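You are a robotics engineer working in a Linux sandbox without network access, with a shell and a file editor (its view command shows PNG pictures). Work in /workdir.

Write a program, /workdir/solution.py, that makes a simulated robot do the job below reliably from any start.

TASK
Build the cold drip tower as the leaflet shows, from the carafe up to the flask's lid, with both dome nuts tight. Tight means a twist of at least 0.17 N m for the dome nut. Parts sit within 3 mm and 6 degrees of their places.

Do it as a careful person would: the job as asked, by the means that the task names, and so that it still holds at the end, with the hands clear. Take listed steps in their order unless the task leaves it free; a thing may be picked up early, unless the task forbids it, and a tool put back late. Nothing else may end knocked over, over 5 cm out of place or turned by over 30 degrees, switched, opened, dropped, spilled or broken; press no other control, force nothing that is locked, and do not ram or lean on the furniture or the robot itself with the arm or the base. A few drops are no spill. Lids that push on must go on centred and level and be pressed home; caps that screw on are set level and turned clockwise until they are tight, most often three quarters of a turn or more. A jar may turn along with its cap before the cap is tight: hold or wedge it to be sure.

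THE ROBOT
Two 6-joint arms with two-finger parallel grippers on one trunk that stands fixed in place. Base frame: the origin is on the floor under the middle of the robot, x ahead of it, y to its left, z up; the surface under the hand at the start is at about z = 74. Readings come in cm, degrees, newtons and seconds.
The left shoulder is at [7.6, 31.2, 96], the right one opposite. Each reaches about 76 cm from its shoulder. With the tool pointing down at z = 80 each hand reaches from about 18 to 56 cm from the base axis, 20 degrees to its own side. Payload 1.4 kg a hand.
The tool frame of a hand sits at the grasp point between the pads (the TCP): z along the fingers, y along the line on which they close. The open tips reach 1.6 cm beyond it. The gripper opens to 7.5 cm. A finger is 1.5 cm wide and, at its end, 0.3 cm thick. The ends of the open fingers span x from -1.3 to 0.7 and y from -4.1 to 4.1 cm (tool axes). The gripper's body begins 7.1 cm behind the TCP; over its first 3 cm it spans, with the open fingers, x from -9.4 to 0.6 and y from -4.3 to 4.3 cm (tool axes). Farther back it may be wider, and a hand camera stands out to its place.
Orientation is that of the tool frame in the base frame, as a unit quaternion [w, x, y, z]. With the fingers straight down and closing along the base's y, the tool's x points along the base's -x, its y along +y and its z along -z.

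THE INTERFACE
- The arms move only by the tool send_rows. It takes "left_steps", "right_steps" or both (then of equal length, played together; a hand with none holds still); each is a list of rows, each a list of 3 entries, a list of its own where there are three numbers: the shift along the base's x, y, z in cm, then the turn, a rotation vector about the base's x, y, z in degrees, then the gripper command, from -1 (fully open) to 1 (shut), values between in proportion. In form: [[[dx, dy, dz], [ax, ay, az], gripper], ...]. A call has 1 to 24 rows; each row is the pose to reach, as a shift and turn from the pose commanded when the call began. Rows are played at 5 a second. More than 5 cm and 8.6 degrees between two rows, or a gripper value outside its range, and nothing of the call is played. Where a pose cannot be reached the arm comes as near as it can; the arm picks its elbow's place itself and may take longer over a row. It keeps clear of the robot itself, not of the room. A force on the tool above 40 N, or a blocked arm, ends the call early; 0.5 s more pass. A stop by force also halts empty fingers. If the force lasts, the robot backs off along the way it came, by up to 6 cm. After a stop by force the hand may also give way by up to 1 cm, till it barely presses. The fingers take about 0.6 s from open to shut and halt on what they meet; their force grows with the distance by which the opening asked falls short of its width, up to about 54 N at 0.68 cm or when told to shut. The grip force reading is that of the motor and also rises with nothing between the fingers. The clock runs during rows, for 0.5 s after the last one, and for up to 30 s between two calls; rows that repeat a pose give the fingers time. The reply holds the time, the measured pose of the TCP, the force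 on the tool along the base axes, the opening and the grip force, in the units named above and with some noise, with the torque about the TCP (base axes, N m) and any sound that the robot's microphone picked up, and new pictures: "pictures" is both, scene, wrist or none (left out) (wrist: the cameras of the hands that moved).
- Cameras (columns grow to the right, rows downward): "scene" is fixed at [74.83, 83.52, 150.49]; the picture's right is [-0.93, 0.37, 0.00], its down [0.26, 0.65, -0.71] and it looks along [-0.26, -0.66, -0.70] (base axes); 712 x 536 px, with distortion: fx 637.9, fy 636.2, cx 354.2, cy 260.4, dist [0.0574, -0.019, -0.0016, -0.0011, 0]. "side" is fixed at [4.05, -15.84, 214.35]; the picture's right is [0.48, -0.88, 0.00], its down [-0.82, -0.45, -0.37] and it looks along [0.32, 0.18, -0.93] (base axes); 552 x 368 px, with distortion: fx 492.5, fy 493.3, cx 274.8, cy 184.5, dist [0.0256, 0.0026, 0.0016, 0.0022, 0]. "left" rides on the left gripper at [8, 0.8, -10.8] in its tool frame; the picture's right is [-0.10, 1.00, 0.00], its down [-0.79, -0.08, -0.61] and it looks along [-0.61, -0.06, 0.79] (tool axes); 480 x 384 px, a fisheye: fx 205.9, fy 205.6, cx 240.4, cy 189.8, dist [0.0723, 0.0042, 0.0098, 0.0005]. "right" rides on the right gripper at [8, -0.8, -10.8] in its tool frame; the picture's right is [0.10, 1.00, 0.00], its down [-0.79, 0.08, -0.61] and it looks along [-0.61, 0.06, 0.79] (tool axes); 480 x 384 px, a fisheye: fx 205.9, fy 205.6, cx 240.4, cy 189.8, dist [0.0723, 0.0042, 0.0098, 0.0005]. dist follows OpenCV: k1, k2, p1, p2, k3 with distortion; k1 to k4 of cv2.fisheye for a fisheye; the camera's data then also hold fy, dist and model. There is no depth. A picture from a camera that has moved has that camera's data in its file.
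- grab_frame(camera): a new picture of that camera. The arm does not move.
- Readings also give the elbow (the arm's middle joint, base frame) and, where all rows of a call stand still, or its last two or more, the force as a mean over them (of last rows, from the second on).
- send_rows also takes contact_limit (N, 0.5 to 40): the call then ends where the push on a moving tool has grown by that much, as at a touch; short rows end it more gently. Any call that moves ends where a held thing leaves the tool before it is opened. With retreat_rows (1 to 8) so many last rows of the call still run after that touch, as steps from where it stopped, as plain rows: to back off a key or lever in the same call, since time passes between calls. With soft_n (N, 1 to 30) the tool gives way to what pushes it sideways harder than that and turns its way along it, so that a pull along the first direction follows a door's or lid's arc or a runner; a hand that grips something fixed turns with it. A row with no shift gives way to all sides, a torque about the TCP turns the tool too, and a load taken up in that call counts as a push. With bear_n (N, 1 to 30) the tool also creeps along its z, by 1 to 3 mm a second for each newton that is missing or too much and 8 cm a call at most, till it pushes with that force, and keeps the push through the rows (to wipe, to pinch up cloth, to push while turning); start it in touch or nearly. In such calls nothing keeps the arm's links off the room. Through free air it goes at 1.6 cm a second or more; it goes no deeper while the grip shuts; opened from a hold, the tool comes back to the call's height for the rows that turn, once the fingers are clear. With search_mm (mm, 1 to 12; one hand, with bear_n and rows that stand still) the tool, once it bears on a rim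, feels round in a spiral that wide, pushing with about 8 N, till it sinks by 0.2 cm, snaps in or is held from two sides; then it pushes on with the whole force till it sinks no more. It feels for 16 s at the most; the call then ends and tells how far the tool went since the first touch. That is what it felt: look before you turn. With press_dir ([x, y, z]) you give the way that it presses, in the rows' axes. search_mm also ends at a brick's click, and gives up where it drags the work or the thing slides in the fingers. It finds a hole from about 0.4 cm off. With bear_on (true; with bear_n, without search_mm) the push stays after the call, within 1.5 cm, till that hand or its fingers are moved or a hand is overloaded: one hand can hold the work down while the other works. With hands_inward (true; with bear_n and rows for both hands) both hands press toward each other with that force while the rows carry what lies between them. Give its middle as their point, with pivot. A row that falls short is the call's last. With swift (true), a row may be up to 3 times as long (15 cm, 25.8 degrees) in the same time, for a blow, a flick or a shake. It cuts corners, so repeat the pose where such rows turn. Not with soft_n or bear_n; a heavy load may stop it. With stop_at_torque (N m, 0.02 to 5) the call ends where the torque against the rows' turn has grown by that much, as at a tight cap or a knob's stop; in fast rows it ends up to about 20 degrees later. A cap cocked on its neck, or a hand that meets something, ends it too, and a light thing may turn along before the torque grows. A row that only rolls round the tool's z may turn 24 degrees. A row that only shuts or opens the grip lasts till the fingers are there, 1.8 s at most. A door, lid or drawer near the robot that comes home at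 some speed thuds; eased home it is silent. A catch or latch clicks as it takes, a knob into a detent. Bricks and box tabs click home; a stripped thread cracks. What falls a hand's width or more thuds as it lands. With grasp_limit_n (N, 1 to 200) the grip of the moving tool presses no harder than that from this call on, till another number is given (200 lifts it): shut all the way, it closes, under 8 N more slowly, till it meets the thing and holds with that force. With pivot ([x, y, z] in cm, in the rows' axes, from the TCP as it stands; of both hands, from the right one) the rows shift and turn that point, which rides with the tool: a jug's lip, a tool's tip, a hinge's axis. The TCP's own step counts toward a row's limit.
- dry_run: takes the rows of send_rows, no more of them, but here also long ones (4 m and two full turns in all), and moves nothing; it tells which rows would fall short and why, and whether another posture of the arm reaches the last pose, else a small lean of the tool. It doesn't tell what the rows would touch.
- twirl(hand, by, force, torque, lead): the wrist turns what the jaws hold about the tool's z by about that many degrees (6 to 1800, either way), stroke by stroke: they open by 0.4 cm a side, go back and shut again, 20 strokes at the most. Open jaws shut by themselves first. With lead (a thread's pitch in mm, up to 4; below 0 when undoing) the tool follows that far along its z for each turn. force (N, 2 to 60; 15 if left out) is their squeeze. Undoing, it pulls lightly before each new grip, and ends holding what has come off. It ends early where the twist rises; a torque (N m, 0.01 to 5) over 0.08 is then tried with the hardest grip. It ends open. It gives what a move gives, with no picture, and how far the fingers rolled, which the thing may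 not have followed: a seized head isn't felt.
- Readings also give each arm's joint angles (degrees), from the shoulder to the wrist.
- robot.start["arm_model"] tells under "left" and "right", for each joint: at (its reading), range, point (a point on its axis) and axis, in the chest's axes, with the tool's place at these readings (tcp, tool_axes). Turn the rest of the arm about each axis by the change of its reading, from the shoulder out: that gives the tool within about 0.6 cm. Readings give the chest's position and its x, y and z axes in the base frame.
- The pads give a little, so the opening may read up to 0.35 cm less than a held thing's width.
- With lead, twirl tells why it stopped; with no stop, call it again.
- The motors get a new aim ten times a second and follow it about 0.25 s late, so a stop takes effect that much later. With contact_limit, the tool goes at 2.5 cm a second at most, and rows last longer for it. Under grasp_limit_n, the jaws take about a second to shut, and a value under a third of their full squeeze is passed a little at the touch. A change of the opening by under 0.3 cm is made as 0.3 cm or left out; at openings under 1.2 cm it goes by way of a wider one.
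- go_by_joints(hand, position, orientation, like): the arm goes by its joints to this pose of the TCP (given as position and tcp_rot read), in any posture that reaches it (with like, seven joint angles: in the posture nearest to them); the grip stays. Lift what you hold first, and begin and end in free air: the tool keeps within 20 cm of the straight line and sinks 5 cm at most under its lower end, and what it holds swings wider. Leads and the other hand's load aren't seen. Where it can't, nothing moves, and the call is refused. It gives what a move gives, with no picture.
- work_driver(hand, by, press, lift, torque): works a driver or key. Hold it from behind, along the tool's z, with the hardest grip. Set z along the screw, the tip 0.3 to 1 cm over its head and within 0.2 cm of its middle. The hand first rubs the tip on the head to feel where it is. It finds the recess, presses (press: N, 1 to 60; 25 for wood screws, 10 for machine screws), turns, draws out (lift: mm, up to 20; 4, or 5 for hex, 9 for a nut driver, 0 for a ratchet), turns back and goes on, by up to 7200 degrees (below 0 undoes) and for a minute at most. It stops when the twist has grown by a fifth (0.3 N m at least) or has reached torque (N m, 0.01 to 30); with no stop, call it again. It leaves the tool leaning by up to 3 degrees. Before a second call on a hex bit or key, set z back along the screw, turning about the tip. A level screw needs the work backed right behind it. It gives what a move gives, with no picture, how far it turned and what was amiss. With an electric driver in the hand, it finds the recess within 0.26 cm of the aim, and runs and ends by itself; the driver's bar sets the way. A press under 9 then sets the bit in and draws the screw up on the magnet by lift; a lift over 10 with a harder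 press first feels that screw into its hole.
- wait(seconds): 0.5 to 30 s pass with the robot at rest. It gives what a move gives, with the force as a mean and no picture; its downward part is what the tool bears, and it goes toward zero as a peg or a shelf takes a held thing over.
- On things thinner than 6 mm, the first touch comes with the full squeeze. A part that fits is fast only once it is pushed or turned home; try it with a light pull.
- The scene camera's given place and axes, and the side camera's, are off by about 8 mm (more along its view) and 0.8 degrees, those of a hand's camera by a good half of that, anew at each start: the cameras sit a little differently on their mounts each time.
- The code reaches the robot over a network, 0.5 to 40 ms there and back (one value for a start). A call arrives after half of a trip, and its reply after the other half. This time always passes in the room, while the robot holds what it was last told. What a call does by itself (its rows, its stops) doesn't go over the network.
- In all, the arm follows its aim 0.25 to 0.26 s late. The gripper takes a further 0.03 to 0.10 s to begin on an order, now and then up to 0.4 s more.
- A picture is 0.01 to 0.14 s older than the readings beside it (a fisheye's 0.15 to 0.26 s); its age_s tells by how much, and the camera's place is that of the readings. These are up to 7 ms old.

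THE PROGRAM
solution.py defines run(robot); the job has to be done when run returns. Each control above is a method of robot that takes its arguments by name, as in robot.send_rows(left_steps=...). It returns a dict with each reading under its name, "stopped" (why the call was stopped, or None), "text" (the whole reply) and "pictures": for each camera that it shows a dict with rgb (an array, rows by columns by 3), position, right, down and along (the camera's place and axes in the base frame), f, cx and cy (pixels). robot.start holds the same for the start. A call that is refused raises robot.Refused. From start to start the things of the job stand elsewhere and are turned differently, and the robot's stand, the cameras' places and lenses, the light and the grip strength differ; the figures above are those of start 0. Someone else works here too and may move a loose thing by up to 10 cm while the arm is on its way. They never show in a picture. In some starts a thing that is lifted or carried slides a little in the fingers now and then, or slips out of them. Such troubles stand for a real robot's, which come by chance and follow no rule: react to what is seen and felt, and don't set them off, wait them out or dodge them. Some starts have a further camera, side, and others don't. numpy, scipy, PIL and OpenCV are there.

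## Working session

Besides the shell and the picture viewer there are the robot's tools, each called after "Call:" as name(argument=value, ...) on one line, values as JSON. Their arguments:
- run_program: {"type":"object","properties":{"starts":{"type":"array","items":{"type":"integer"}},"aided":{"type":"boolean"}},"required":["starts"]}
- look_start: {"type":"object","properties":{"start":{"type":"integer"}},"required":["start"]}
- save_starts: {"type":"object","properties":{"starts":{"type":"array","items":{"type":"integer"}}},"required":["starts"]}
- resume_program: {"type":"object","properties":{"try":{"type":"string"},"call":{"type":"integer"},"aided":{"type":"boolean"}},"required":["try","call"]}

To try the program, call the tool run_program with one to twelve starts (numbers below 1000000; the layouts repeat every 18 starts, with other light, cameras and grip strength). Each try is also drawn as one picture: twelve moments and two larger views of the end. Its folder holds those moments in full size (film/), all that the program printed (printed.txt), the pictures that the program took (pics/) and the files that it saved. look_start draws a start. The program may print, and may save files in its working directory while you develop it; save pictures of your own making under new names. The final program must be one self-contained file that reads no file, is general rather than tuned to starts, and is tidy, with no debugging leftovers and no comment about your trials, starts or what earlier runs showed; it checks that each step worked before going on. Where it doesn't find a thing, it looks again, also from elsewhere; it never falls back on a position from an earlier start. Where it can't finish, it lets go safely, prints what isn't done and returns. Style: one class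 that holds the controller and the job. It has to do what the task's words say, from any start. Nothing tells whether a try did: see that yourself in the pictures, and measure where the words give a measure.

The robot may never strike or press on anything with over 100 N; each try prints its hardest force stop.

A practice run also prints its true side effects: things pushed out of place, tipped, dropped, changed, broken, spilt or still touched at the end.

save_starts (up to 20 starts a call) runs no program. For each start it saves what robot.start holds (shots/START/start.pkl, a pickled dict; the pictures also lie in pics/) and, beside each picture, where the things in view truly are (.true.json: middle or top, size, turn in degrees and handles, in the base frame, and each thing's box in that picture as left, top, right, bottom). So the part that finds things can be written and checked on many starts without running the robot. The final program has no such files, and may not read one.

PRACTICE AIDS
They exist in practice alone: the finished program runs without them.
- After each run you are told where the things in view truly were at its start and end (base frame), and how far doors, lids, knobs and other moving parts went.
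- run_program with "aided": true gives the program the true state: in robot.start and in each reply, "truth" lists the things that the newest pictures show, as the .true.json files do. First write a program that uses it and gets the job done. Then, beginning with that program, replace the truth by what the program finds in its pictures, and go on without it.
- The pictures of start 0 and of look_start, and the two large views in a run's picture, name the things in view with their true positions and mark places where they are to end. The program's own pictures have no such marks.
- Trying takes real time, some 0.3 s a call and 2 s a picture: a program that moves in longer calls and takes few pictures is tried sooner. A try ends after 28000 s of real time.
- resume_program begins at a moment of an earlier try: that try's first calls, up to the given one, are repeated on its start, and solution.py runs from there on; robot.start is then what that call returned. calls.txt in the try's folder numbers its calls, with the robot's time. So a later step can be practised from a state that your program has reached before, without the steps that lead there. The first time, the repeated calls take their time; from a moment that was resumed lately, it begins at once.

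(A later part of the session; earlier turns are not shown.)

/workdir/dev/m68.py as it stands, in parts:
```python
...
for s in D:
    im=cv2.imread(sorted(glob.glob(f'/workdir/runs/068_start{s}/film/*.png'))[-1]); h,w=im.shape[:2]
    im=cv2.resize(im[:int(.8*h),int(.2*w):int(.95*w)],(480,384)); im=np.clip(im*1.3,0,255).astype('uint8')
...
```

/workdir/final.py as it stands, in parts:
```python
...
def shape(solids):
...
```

View /workdir/v/ends68.png

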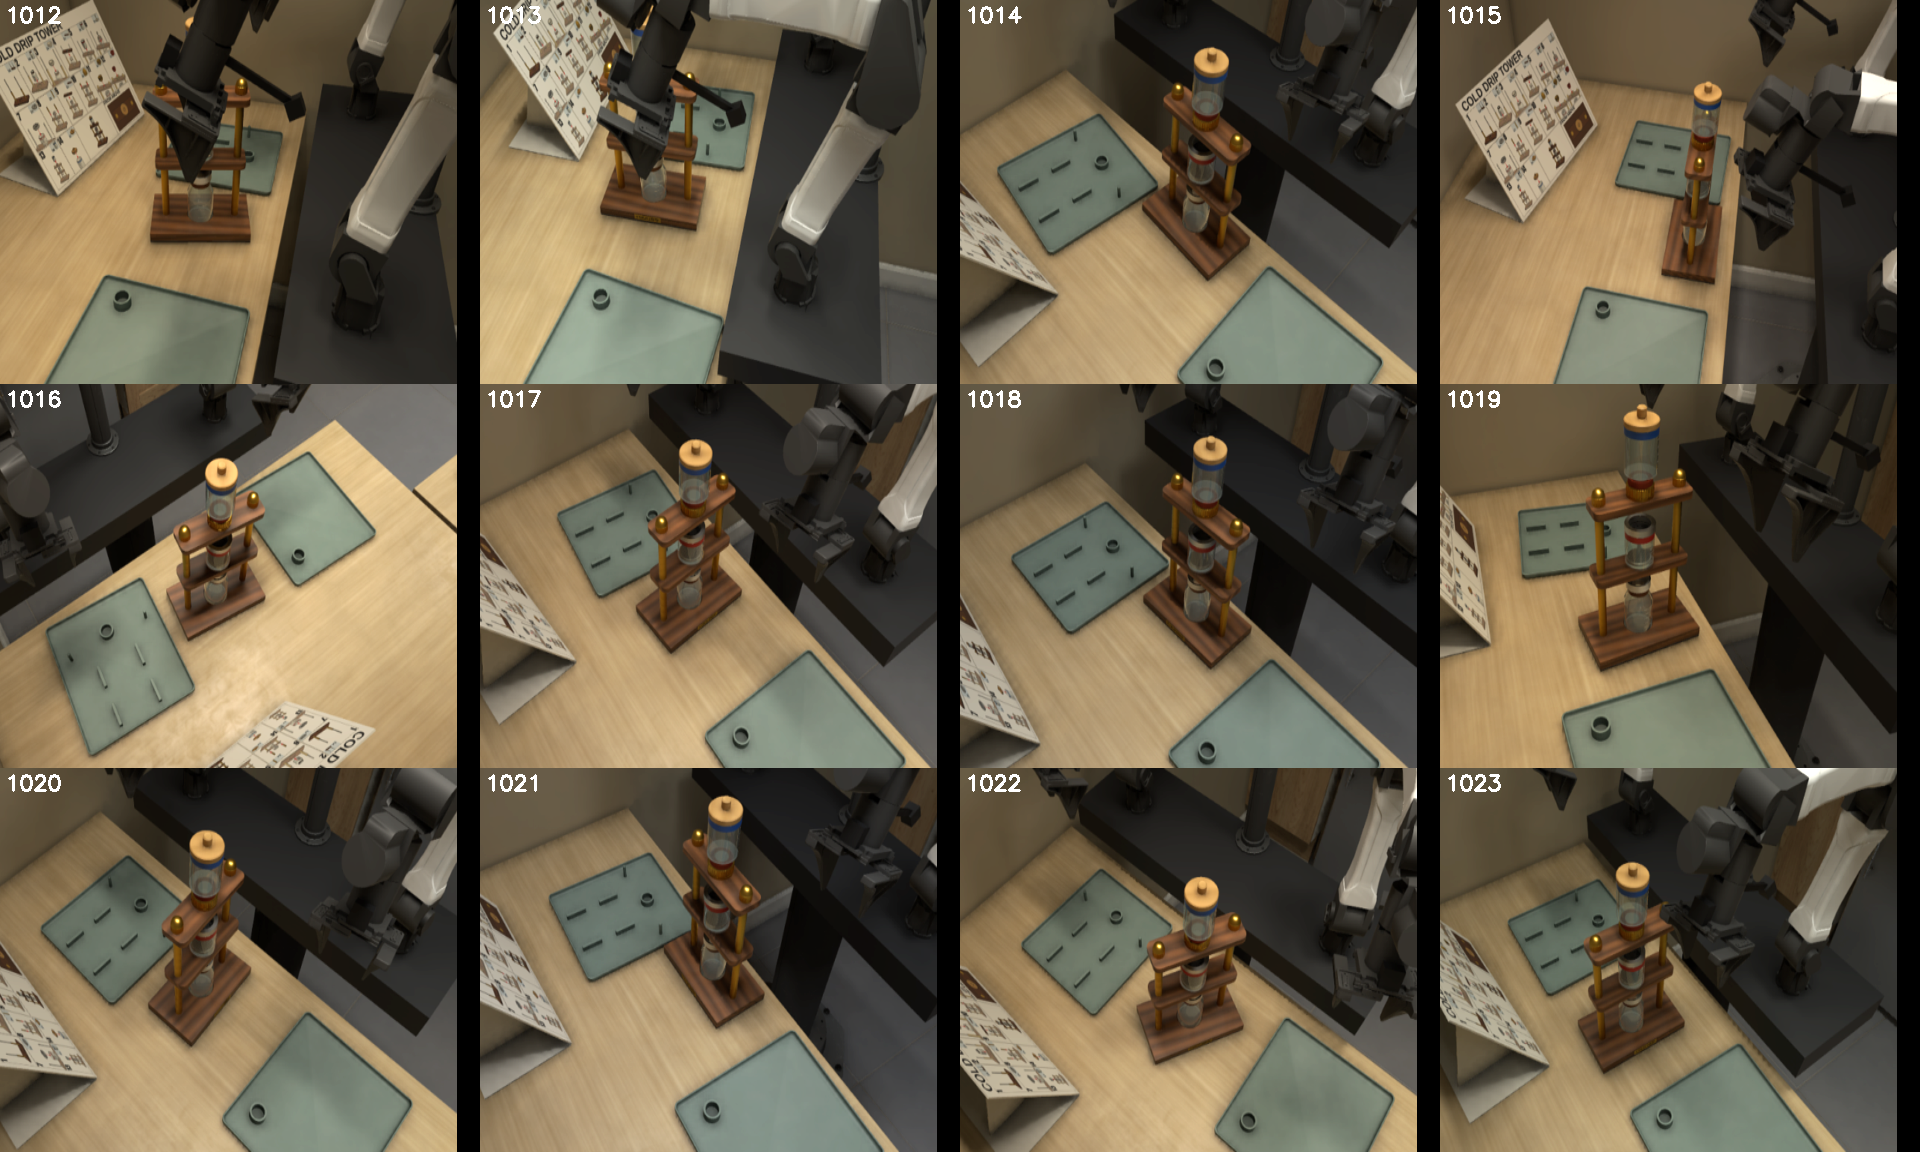

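```bash
cd /workdir/dev; python3 acc.py 063 064 067 | tail -47 | cut -c1-190; cat pp.py; grep -n "HARDEST_PRESS" plan.py | head -3; ls ../runs/068_start1012/pics | tail -6; ls ../runs/068_start1013/pics | tail -6
```

```text
063_start1010 cara 0.00/0.00 coll 0.10/0.10 shel 0.10/0.10 beak 0.10/0.14 filt 0.22/0.30 dish 0.10/0.10 shel 0.10/0.10 valv 0.00/0.10 seal 0.00/0.10 flas 0.00/0.10 lid 0.10/0.14
063_start200 cara 0.00/0.00 coll 0.10/0.10 shel 0.14/0.14 beak 0.10/0.10 filt 0.20/0.22 dish 0.10/0.20 shel 0.10/0.10 valv 0.14/0.10 seal 0.00/0.10 flas 0.00/0.10 lid 0.10/0.14
063_start201 cara 0.10/0.10 coll 0.10/0.14 shel 0.00/0.00 beak 0.14/0.14 filt 0.10/0.10 dish 0.14/0.20 shel 0.00/0.00 valv 0.00/0.00 seal 0.00/0.00 flas 0.00/0.00 lid 0.10/0.10
063_start202 cara 0.14/0.14 coll 0.00/0.14 shel 0.00/0.00 beak 0.14/0.14 filt 0.00/0.14 dish 0.10/0.10 shel 0.00/0.00 valv 0.00/0.00 seal 0.00/0.00 flas 0.10/0.10 lid 0.10/0.00
063_start203 cara 0.00/0.00 coll 0.14/0.14 shel 0.00/0.00 beak 0.00/0.00 filt 0.14/0.14 dish 0.10/0.10 shel 0.00/0.00 valv 0.00/0.00 seal 0.10/0.10 flas 0.10/0.20 lid 0.10/0.22
063_start204 cara 0.00/0.00 coll 0.10/0.10 shel 0.10/0.10 beak 0.14/0.10 filt 0.10/0.20 dish 0.10/0.20 shel 0.00/0.00 valv 0.00/0.00 seal 0.00/0.00 flas 0.00/0.00 lid 0.00/0.00
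063_start206 cara 0.00/0.00 coll 0.14/0.14 shel 0.10/0.10 beak 0.00/0.10 filt 0.22/0.32 dish 0.10/0.20 shel 0.10/0.10 valv 0.14/0.10 seal 0.10/0.00 flas 0.14/0.14 lid 0.10/0.10
063_start208 cara 0.00/0.00 coll 0.00/0.00 shel 0.10/0.10 beak 0.14/0.22 filt 0.14/0.10 dish 0.14/0.30 shel 0.10/0.10 valv 0.00/0.10 seal 0.10/0.14 flas 0.10/0.10 lid 0.00/0.10
063_start212 cara 0.10/0.10 coll 0.14/0.10 shel 0.10/0.10 beak 0.14/0.10 filt 0.10/0.14 dish 0.14/0.10 shel 0.10/0.10 valv 0.14/0.10 seal 0.00/0.10 flas 0.10/0.14 lid 0.10/0.22
063_start214 cara 0.00/0.00 coll 0.00/0.00 shel 0.10/0.10 beak 0.00/0.10 filt 0.10/0.14 dish 0.10/0.14 shel 0.10/0.10 valv 0.00/0.10 seal 0.00/0.10 flas 0.10/0.14 lid 0.14/0.20
064_start216 cara 0.10/0.10 coll 0.14/0.10 shel 0.10/0.10 beak 0.10/0.14 filt 0.00/0.14 dish 0.10/0.10 shel 0.00/0.00 valv 0.10/0.10 seal 0.00/0.10 flas 0.10/0.14 lid 0.10/0.10
064_start217 cara 0.10/0.10 coll 0.00/0.10 shel 0.10/0.10 beak 0.14/0.10 filt 0.10/0.00 dish 0.10/0.14 shel 0.14/0.14 valv 0.00/0.14 seal 0.10/0.22 flas 0.00/0.22 lid 0.10/0.28
064_start218 cara 0.00/0.00 coll 0.10/0.10 shel 0.14/0.14 beak 0.14/0.00 filt 0.10/0.10 dish 0.00/0.00 shel 0.00/0.00 valv 0.10/0.10 seal 0.00/0.10 flas 0.00/0.10 lid 0.00/0.10
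064_start219 cara 0.00/0.00 coll 0.10/0.10 shel 0.10/0.10 beak 0.00/0.10 filt 0.14/0.10 dish 0.14/0.10 shel 0.14/0.14 valv 0.14/0.00 seal 0.00/0.00 flas 0.00/0.00 lid 0.14/0.14
064_start221 cara 0.10/0.10 coll 0.14/0.22 shel 0.00/0.00 beak 0.00/0.00 filt 0.00/0.00 dish 0.10/0.10 shel 0.10/0.10 valv 0.10/0.20 seal 0.00/0.20 flas 0.00/0.20 lid 0.10/0.22
064_start222 cara 0.10/0.10 coll 0.14/0.22 shel 0.00/0.00 beak 0.10/0.10 filt 0.10/0.14 dish 0.00/0.10 shel 0.00/0.00 valv 0.10/0.10 seal 0.00/0.10 flas 0.10/0.14 lid 0.00/0.14
064_start223 cara 0.10/0.10 coll 0.10/0.14 shel 0.10/0.10 beak 0.10/0.14 filt 0.20/0.14 dish 0.00/0.14 shel 0.10/0.10 valv 0.00/0.10 seal 0.00/0.10 flas 0.10/0.14 lid 0.10/0.10
064_start224 cara 0.10/0.10 coll 0.14/0.22 shel 0.10/0.10 beak 0.20/0.22 filt 0.10/0.20 dish 0.10/0.32 shel 0.10/0.10 valv 0.10/0.00 seal 0.00/0.00 flas 0.00/0.00 lid 0.10/0.10
064_start225 cara 0.00/0.00 coll 0.10/0.10 shel 0.14/0.14 beak 0.14/0.00 filt 0.10/0.10 dish 0.00/0.00 shel 0.10/0.10 valv 0.10/0.14 seal 0.00/0.14 flas 0.00/0.14 lid 0.10/0.10
064_start226 cara 0.14/0.14 coll 0.10/0.22 shel 0.00/0.00 beak 0.10/0.10 filt 0.20/0.22 dish 0.10/0.14 shel 0.10/0.10 valv 0.00/0.10 seal 0.00/0.10 flas 0.00/0.10 lid 0.10/0.00
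064_start227 cara 0.00/0.00 coll 0.10/0.10 shel 0.14/0.14 beak 0.00/0.14 filt 0.20/0.32 dish 0.10/0.22 shel 0.10/0.10 valv 0.10/0.00 seal 0.00/0.00 flas 0.10/0.10 lid 0.14/0.22
067_start228 cara 0.10/0.10 coll 0.10/0.20 shel 0.10/0.10 beak 0.14/0.22 filt 0.10/0.32 dish 0.10/0.32 shel 0.00/0.00 valv 0.00/0.00 seal 0.00/0.00 flas 0.10/0.10 lid 0.10/0.14
067_start229 cara 0.10/0.10 coll 0.10/0.14 shel 0.10/0.10 beak 0.10/0.14 filt 0.10/0.22 dish 0.00/0.14 shel 0.00/0.00 valv 0.14/0.14 seal 0.14/0.00 flas 0.14/0.14 lid 0.14/0.28
067_start230 cara 0.00/0.00 coll 0.10/0.10 shel 0.00/0.00 beak 0.10/0.10 filt 0.10/0.00 dish 0.10/0.00 shel 0.14/0.14 valv 0.00/0.14 seal 0.10/0.10 flas 0.00/0.10 lid 0.00/0.10
067_start231 cara 0.00/0.00 coll 0.10/0.10 shel 0.00/0.00 beak 0.10/0.10 filt 0.22/0.20 dish 0.10/0.14 shel 0.10/0.10 valv 0.10/0.20 seal 0.10/0.10 flas 0.10/0.00 lid 0.22/0.22
067_start232 cara 0.14/0.14 coll 0.14/0.00 shel 0.00/0.00 beak 0.00/0.00 filt 0.14/0.14 dish 0.00/0.00 shel 0.00/0.00 valv 0.00/0.00 seal 0.00/0.00 flas 0.10/0.10 lid 0.10/0.14
067_start233 cara 0.10/0.10 coll 0.10/0.00 shel 0.10/0.10 beak 0.00/0.10 filt 0.14/0.22 dish 0.10/0.20 shel 0.00/0.00 valv 0.14/0.14 seal 0.00/0.14 flas 0.14/0.20 lid 0.10/0.22
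067_start234 cara 0.14/0.14 coll 0.10/0.22 shel 0.10/0.10 beak 0.10/0.20 filt 0.14/0.32 dish 0.10/0.30 shel 0.14/0.14 valv 0.10/0.10 seal 0.10/0.14 flas 0.00/0.14 lid 0.10/0.10
067_start236 cara 0.00/0.00 coll 0.14/0.14 shel 0.10/0.10 beak 0.10/0.14 filt 0.14/0.20 dish 0.00/0.14 shel 0.10/0.10 valv 0.00/0.10 seal 0.00/0.10 flas 0.00/0.10 lid 0.10/0.20
067_start237 cara 0.14/0.14 coll 0.10/0.22 shel 0.10/0.10 beak 0.10/0.00 filt 0.10/0.10 dish 0.10/0.10 shel 0.10/0.10 valv 0.00/0.10 seal 0.00/0.10 flas 0.10/0.00 lid 0.00/0.00
067_start239 cara 0.10/0.10 coll 0.10/0.14 shel 0.10/0.10 beak 0.10/0.00 filt 0.14/0.14 dish 0.10/0.10 shel 0.00/0.00 valv 0.10/0.10 seal 0.00/0.10 flas 0.10/0.20 lid 0.14/0.14
carafe mean [ 0.02 -0.02  0.02 -0.02 79.9   0.  ] max sup 0.14 base 0.14 z 79.9 79.9 tilt 0.0
collar mean [ 0.05 -0.04  0.07 -0.06 84.4   0.  ] max sup 0.14 base 0.22 z 84.4 84.4 tilt 0.0
shelf1 mean [ 0.01 -0.01  0.01 -0.01 88.1   0.  ] max sup 0.14 base 0.14 z 88.1 88.1 tilt 0.0
beaker mean [ 0.04 -0.02  0.05 -0.03 91.1   0.  ] max sup 0.20 base 0.22 z 91.1 91.1 tilt 0.0
filter mean [ 0.03 -0.02  0.07 -0.05 91.4   0.  ] max sup 0.22 base 0.32 z 91.4 91.4 tilt 0.0
dish mean [ 0.04 -0.01  0.09 -0.04 94.9   0.  ] max sup 0.14 base 0.32 z 94.9 94.9 tilt 0.0
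shelf2 mean [ 0.04  0.03  0.04  0.03 99.8   0.  ] max sup 0.14 base 0.14 z 99.8 99.8 tilt 0.0
valve mean [ -0.02   0.01   0.02   0.04 100.2    0.  ] max sup 0.14 base 0.20 z 100.2 100.2 tilt 0.0
seal mean [  0.01  -0.01   0.03   0.03 101.93   0.32] max sup 0.14 base 0.22 z 101.9 102.0 tilt 2.0
flask mean [ -0.02   0.02   0.02   0.05 105.92   0.32] max sup 0.14 base 0.22 z 105.9 106.0 tilt 2.0
lid mean [ -0.04  -0.    -0.02   0.05 111.53   0.32] max sup 0.22 base 0.28 z 111.5 111.6 tilt 2.0
# pp.py RUN cols scale n1 n2 ... (or a-b) : contact sheet of a run's pics (by call number)
import sys,glob,cv2,numpy as np,os
run,cols,sc=sys.argv[1],int(sys.argv[2]),float(sys.argv[3]); fs=sorted(glob.glob(f'/workdir/runs/{run}/pics/*.png')); out=[]
for a in sys.argv[4:]:
    lo,hi=(map(int,a.split('-')) if '-' in a else (int(a),int(a)))
    for f in fs:
        n=int(os.path.basename(f).split('_')[0])
        if lo<=n<=hi:
            im=cv2.imread(f); im=np.clip(255*(im/255.)**0.65*1.2,0,255).astype(np.uint8); im=cv2.resize(im,(int(480*sc),int(384*sc)),interpolation=cv2.INTER_AREA if sc<1 else cv2.INTER_CUBIC)
            cv2.putText(im,os.path.basename(f)[:-4],(4,14),0,0.45,(0,255,255),1); out.append(im)
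out+=[out[0]*0]*(-len(out)%cols)
cv2.imwrite('/workdir/v/s.png',np.vstack([np.hstack(out[i:i+cols]) for i in range(0,len(out),cols)]))
234:HARDEST_PRESS, BASE_LIFT, LONGEST_LEAD, ROD_OPENING = 28.0, 5.3, 4.8, 5.5
581:            worst = min(worst, pressing_pose(side, place[:3, 3] + thing.shape.height * UP, 3.0, HARDEST_PRESS, scene)[0])
955_left.json
955_left.png
957_right.json
957_right.png
958_right.json
958_right.png
866_left.json
866_left.png
868_right.json
868_right.png
869_right.json
869_right.png
```

```bash
cd /workdir; python3 - <<'E'
import cv2,glob,json,numpy as np
rows=[]
for s in (1012,1013):
    fs=sorted(glob.glob(f'runs/068_start{s}/pics/*.png'),key=lambda f:int(f.split('/')[-1].split('_')[0]))[-2:]
    t=[]
    for f in fs:
        im=cv2.resize(cv2.imread(f),None,fx=1.5,fy=1.5); cv2.putText(im,f'{s} '+f.split('/')[-1],(5,22),0,0.7,(255,255,255),2); t.append(im)
    rows.append(np.hstack(t))
cv2.imwrite('v/last68.png',np.vstack(rows))
E
```

```text
(no output)
```

View /workdir/v/last68.png

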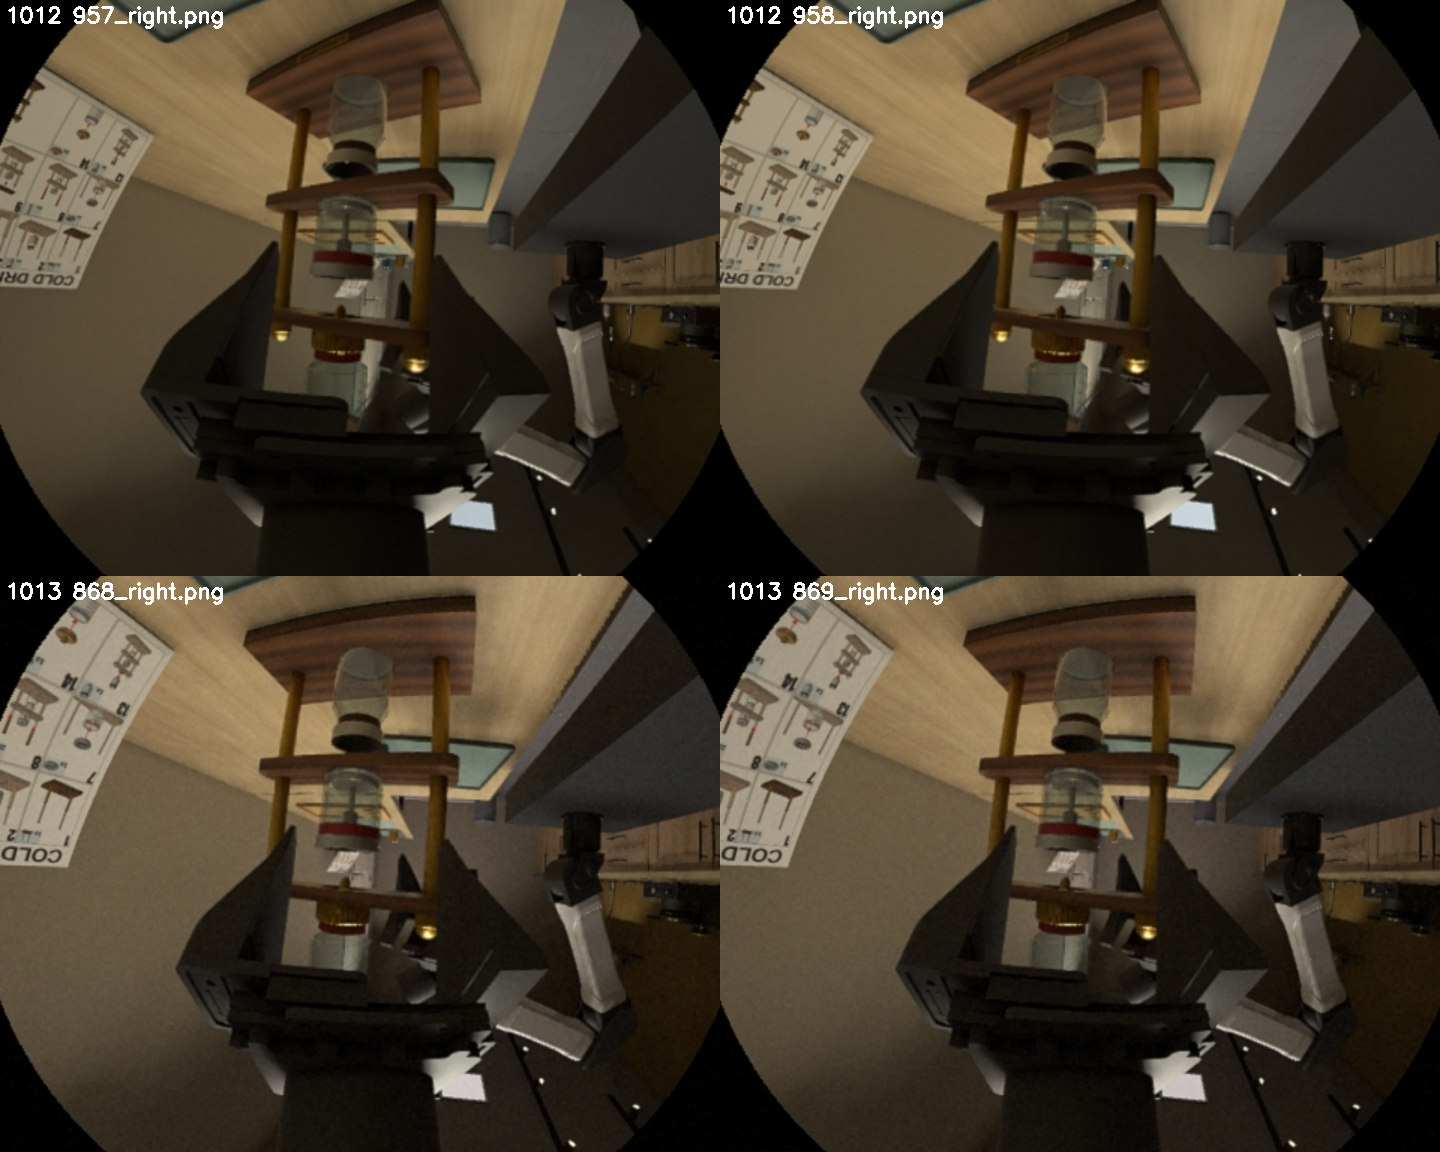

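```bash
cd /workdir; python3 - <<'E'
import cv2,glob,numpy as np
tiles=[]
for s in (1012,1021):
    L=[l.split() for l in open(f'runs/068_start{s}/calls.txt')]
    t=[(int(l[0]),float(l[1])) for l in L]
    print(s,[(n,tt,round(tt-t[i-1][1],1)) for i,(n,tt) in enumerate(t) if i and tt-t[i-1][1]>13])
    print({l[3] for l in L}, [l for l in L if len(l)>4][:3])
    for f in sorted(glob.glob(f'runs/068_start{s}/film/*.png')):
        im=cv2.imread(f); h,w=im.shape[:2]; im=cv2.resize(im,(400,300)); im=np.clip(im*1.3,0,255).astype('uint8')
        cv2.putText(im,f'{s} '+f.split('/')[-1][:-4],(5,18),0,0.55,(255,255,255),2); tiles.append(im)
cv2.imwrite('v/f68.png',np.vstack([np.hstack(tiles[k:k+4]) for k in range(0,24,4)]))
E
```

```text
1012 [(13, 56.8, 35.4)]
{'send_rows', 'grab_frame'} []
1021 [(13, 40.0, 17.9), (36, 91.8, 19.3), (396, 587.1, 16.1)]
{'send_rows', 'grab_frame'} []
```

View /workdir/v/f68.png

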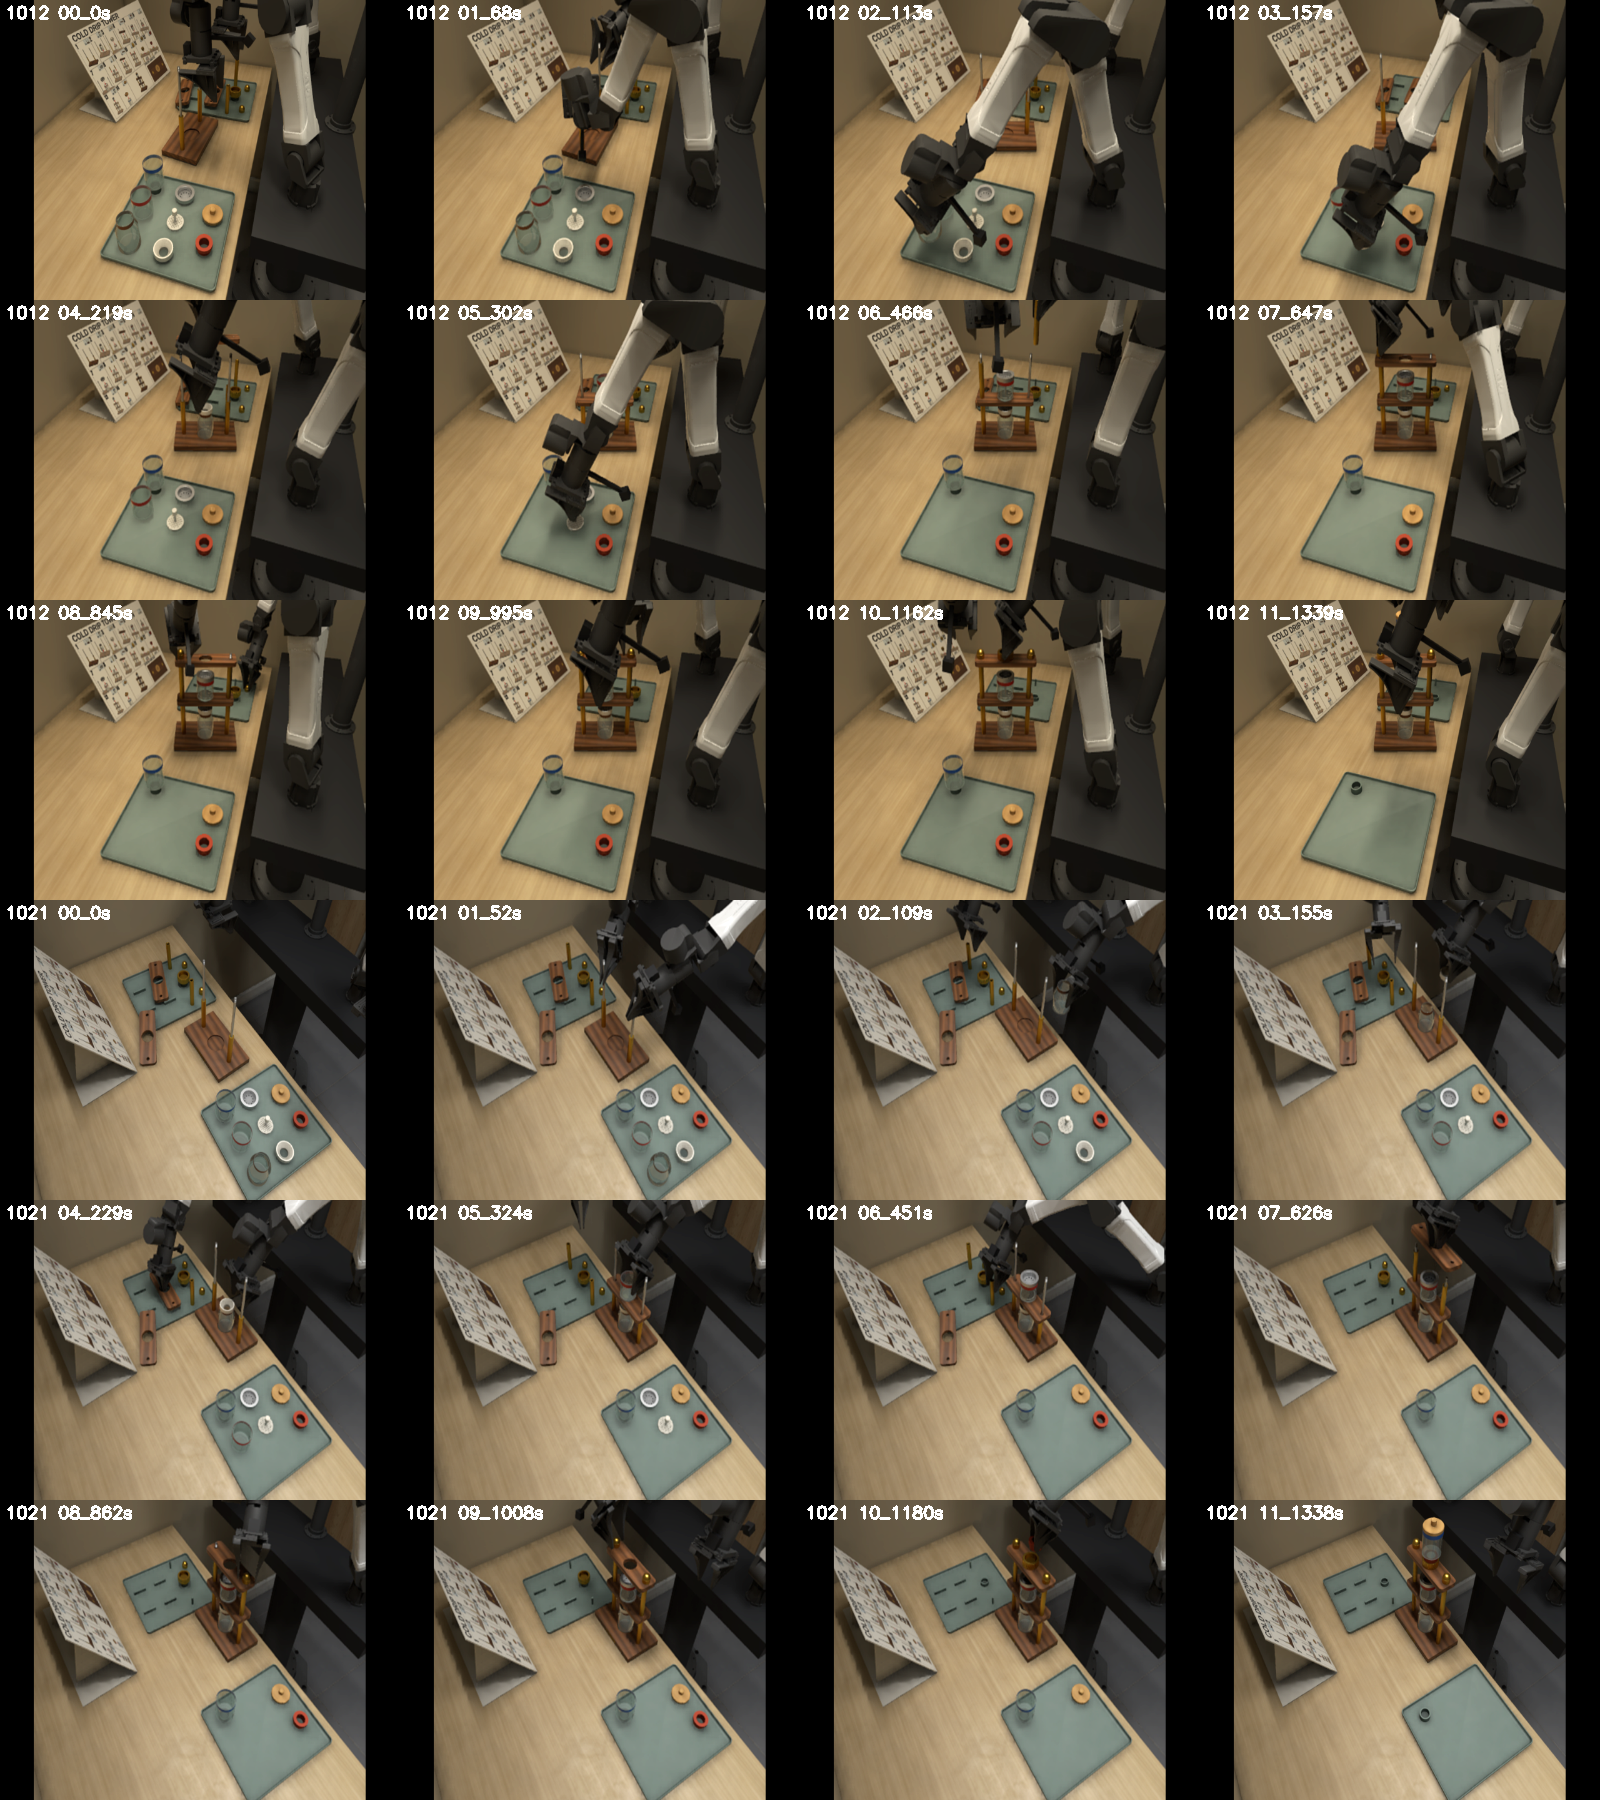

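```bash
cd /workdir; cmp solution.py runs/068_start1023/solution.py && echo "identical to the tried program"; grep -n "^import\|^from\|^class\|^def run" solution.py; grep -c "open(\|pickle\|truth" solution.py
```

```text
identical to the tried program
6:import itertools
7:from functools import lru_cache
8:from types import SimpleNamespace as Record
10:import cv2
11:import numpy as np
12:from scipy.spatial import ConvexHull
13:from scipy.spatial.distance import cdist
14:from scipy.spatial.transform import Rotation
1513:class TowerBuilder:
2765:def run(robot):
0
```

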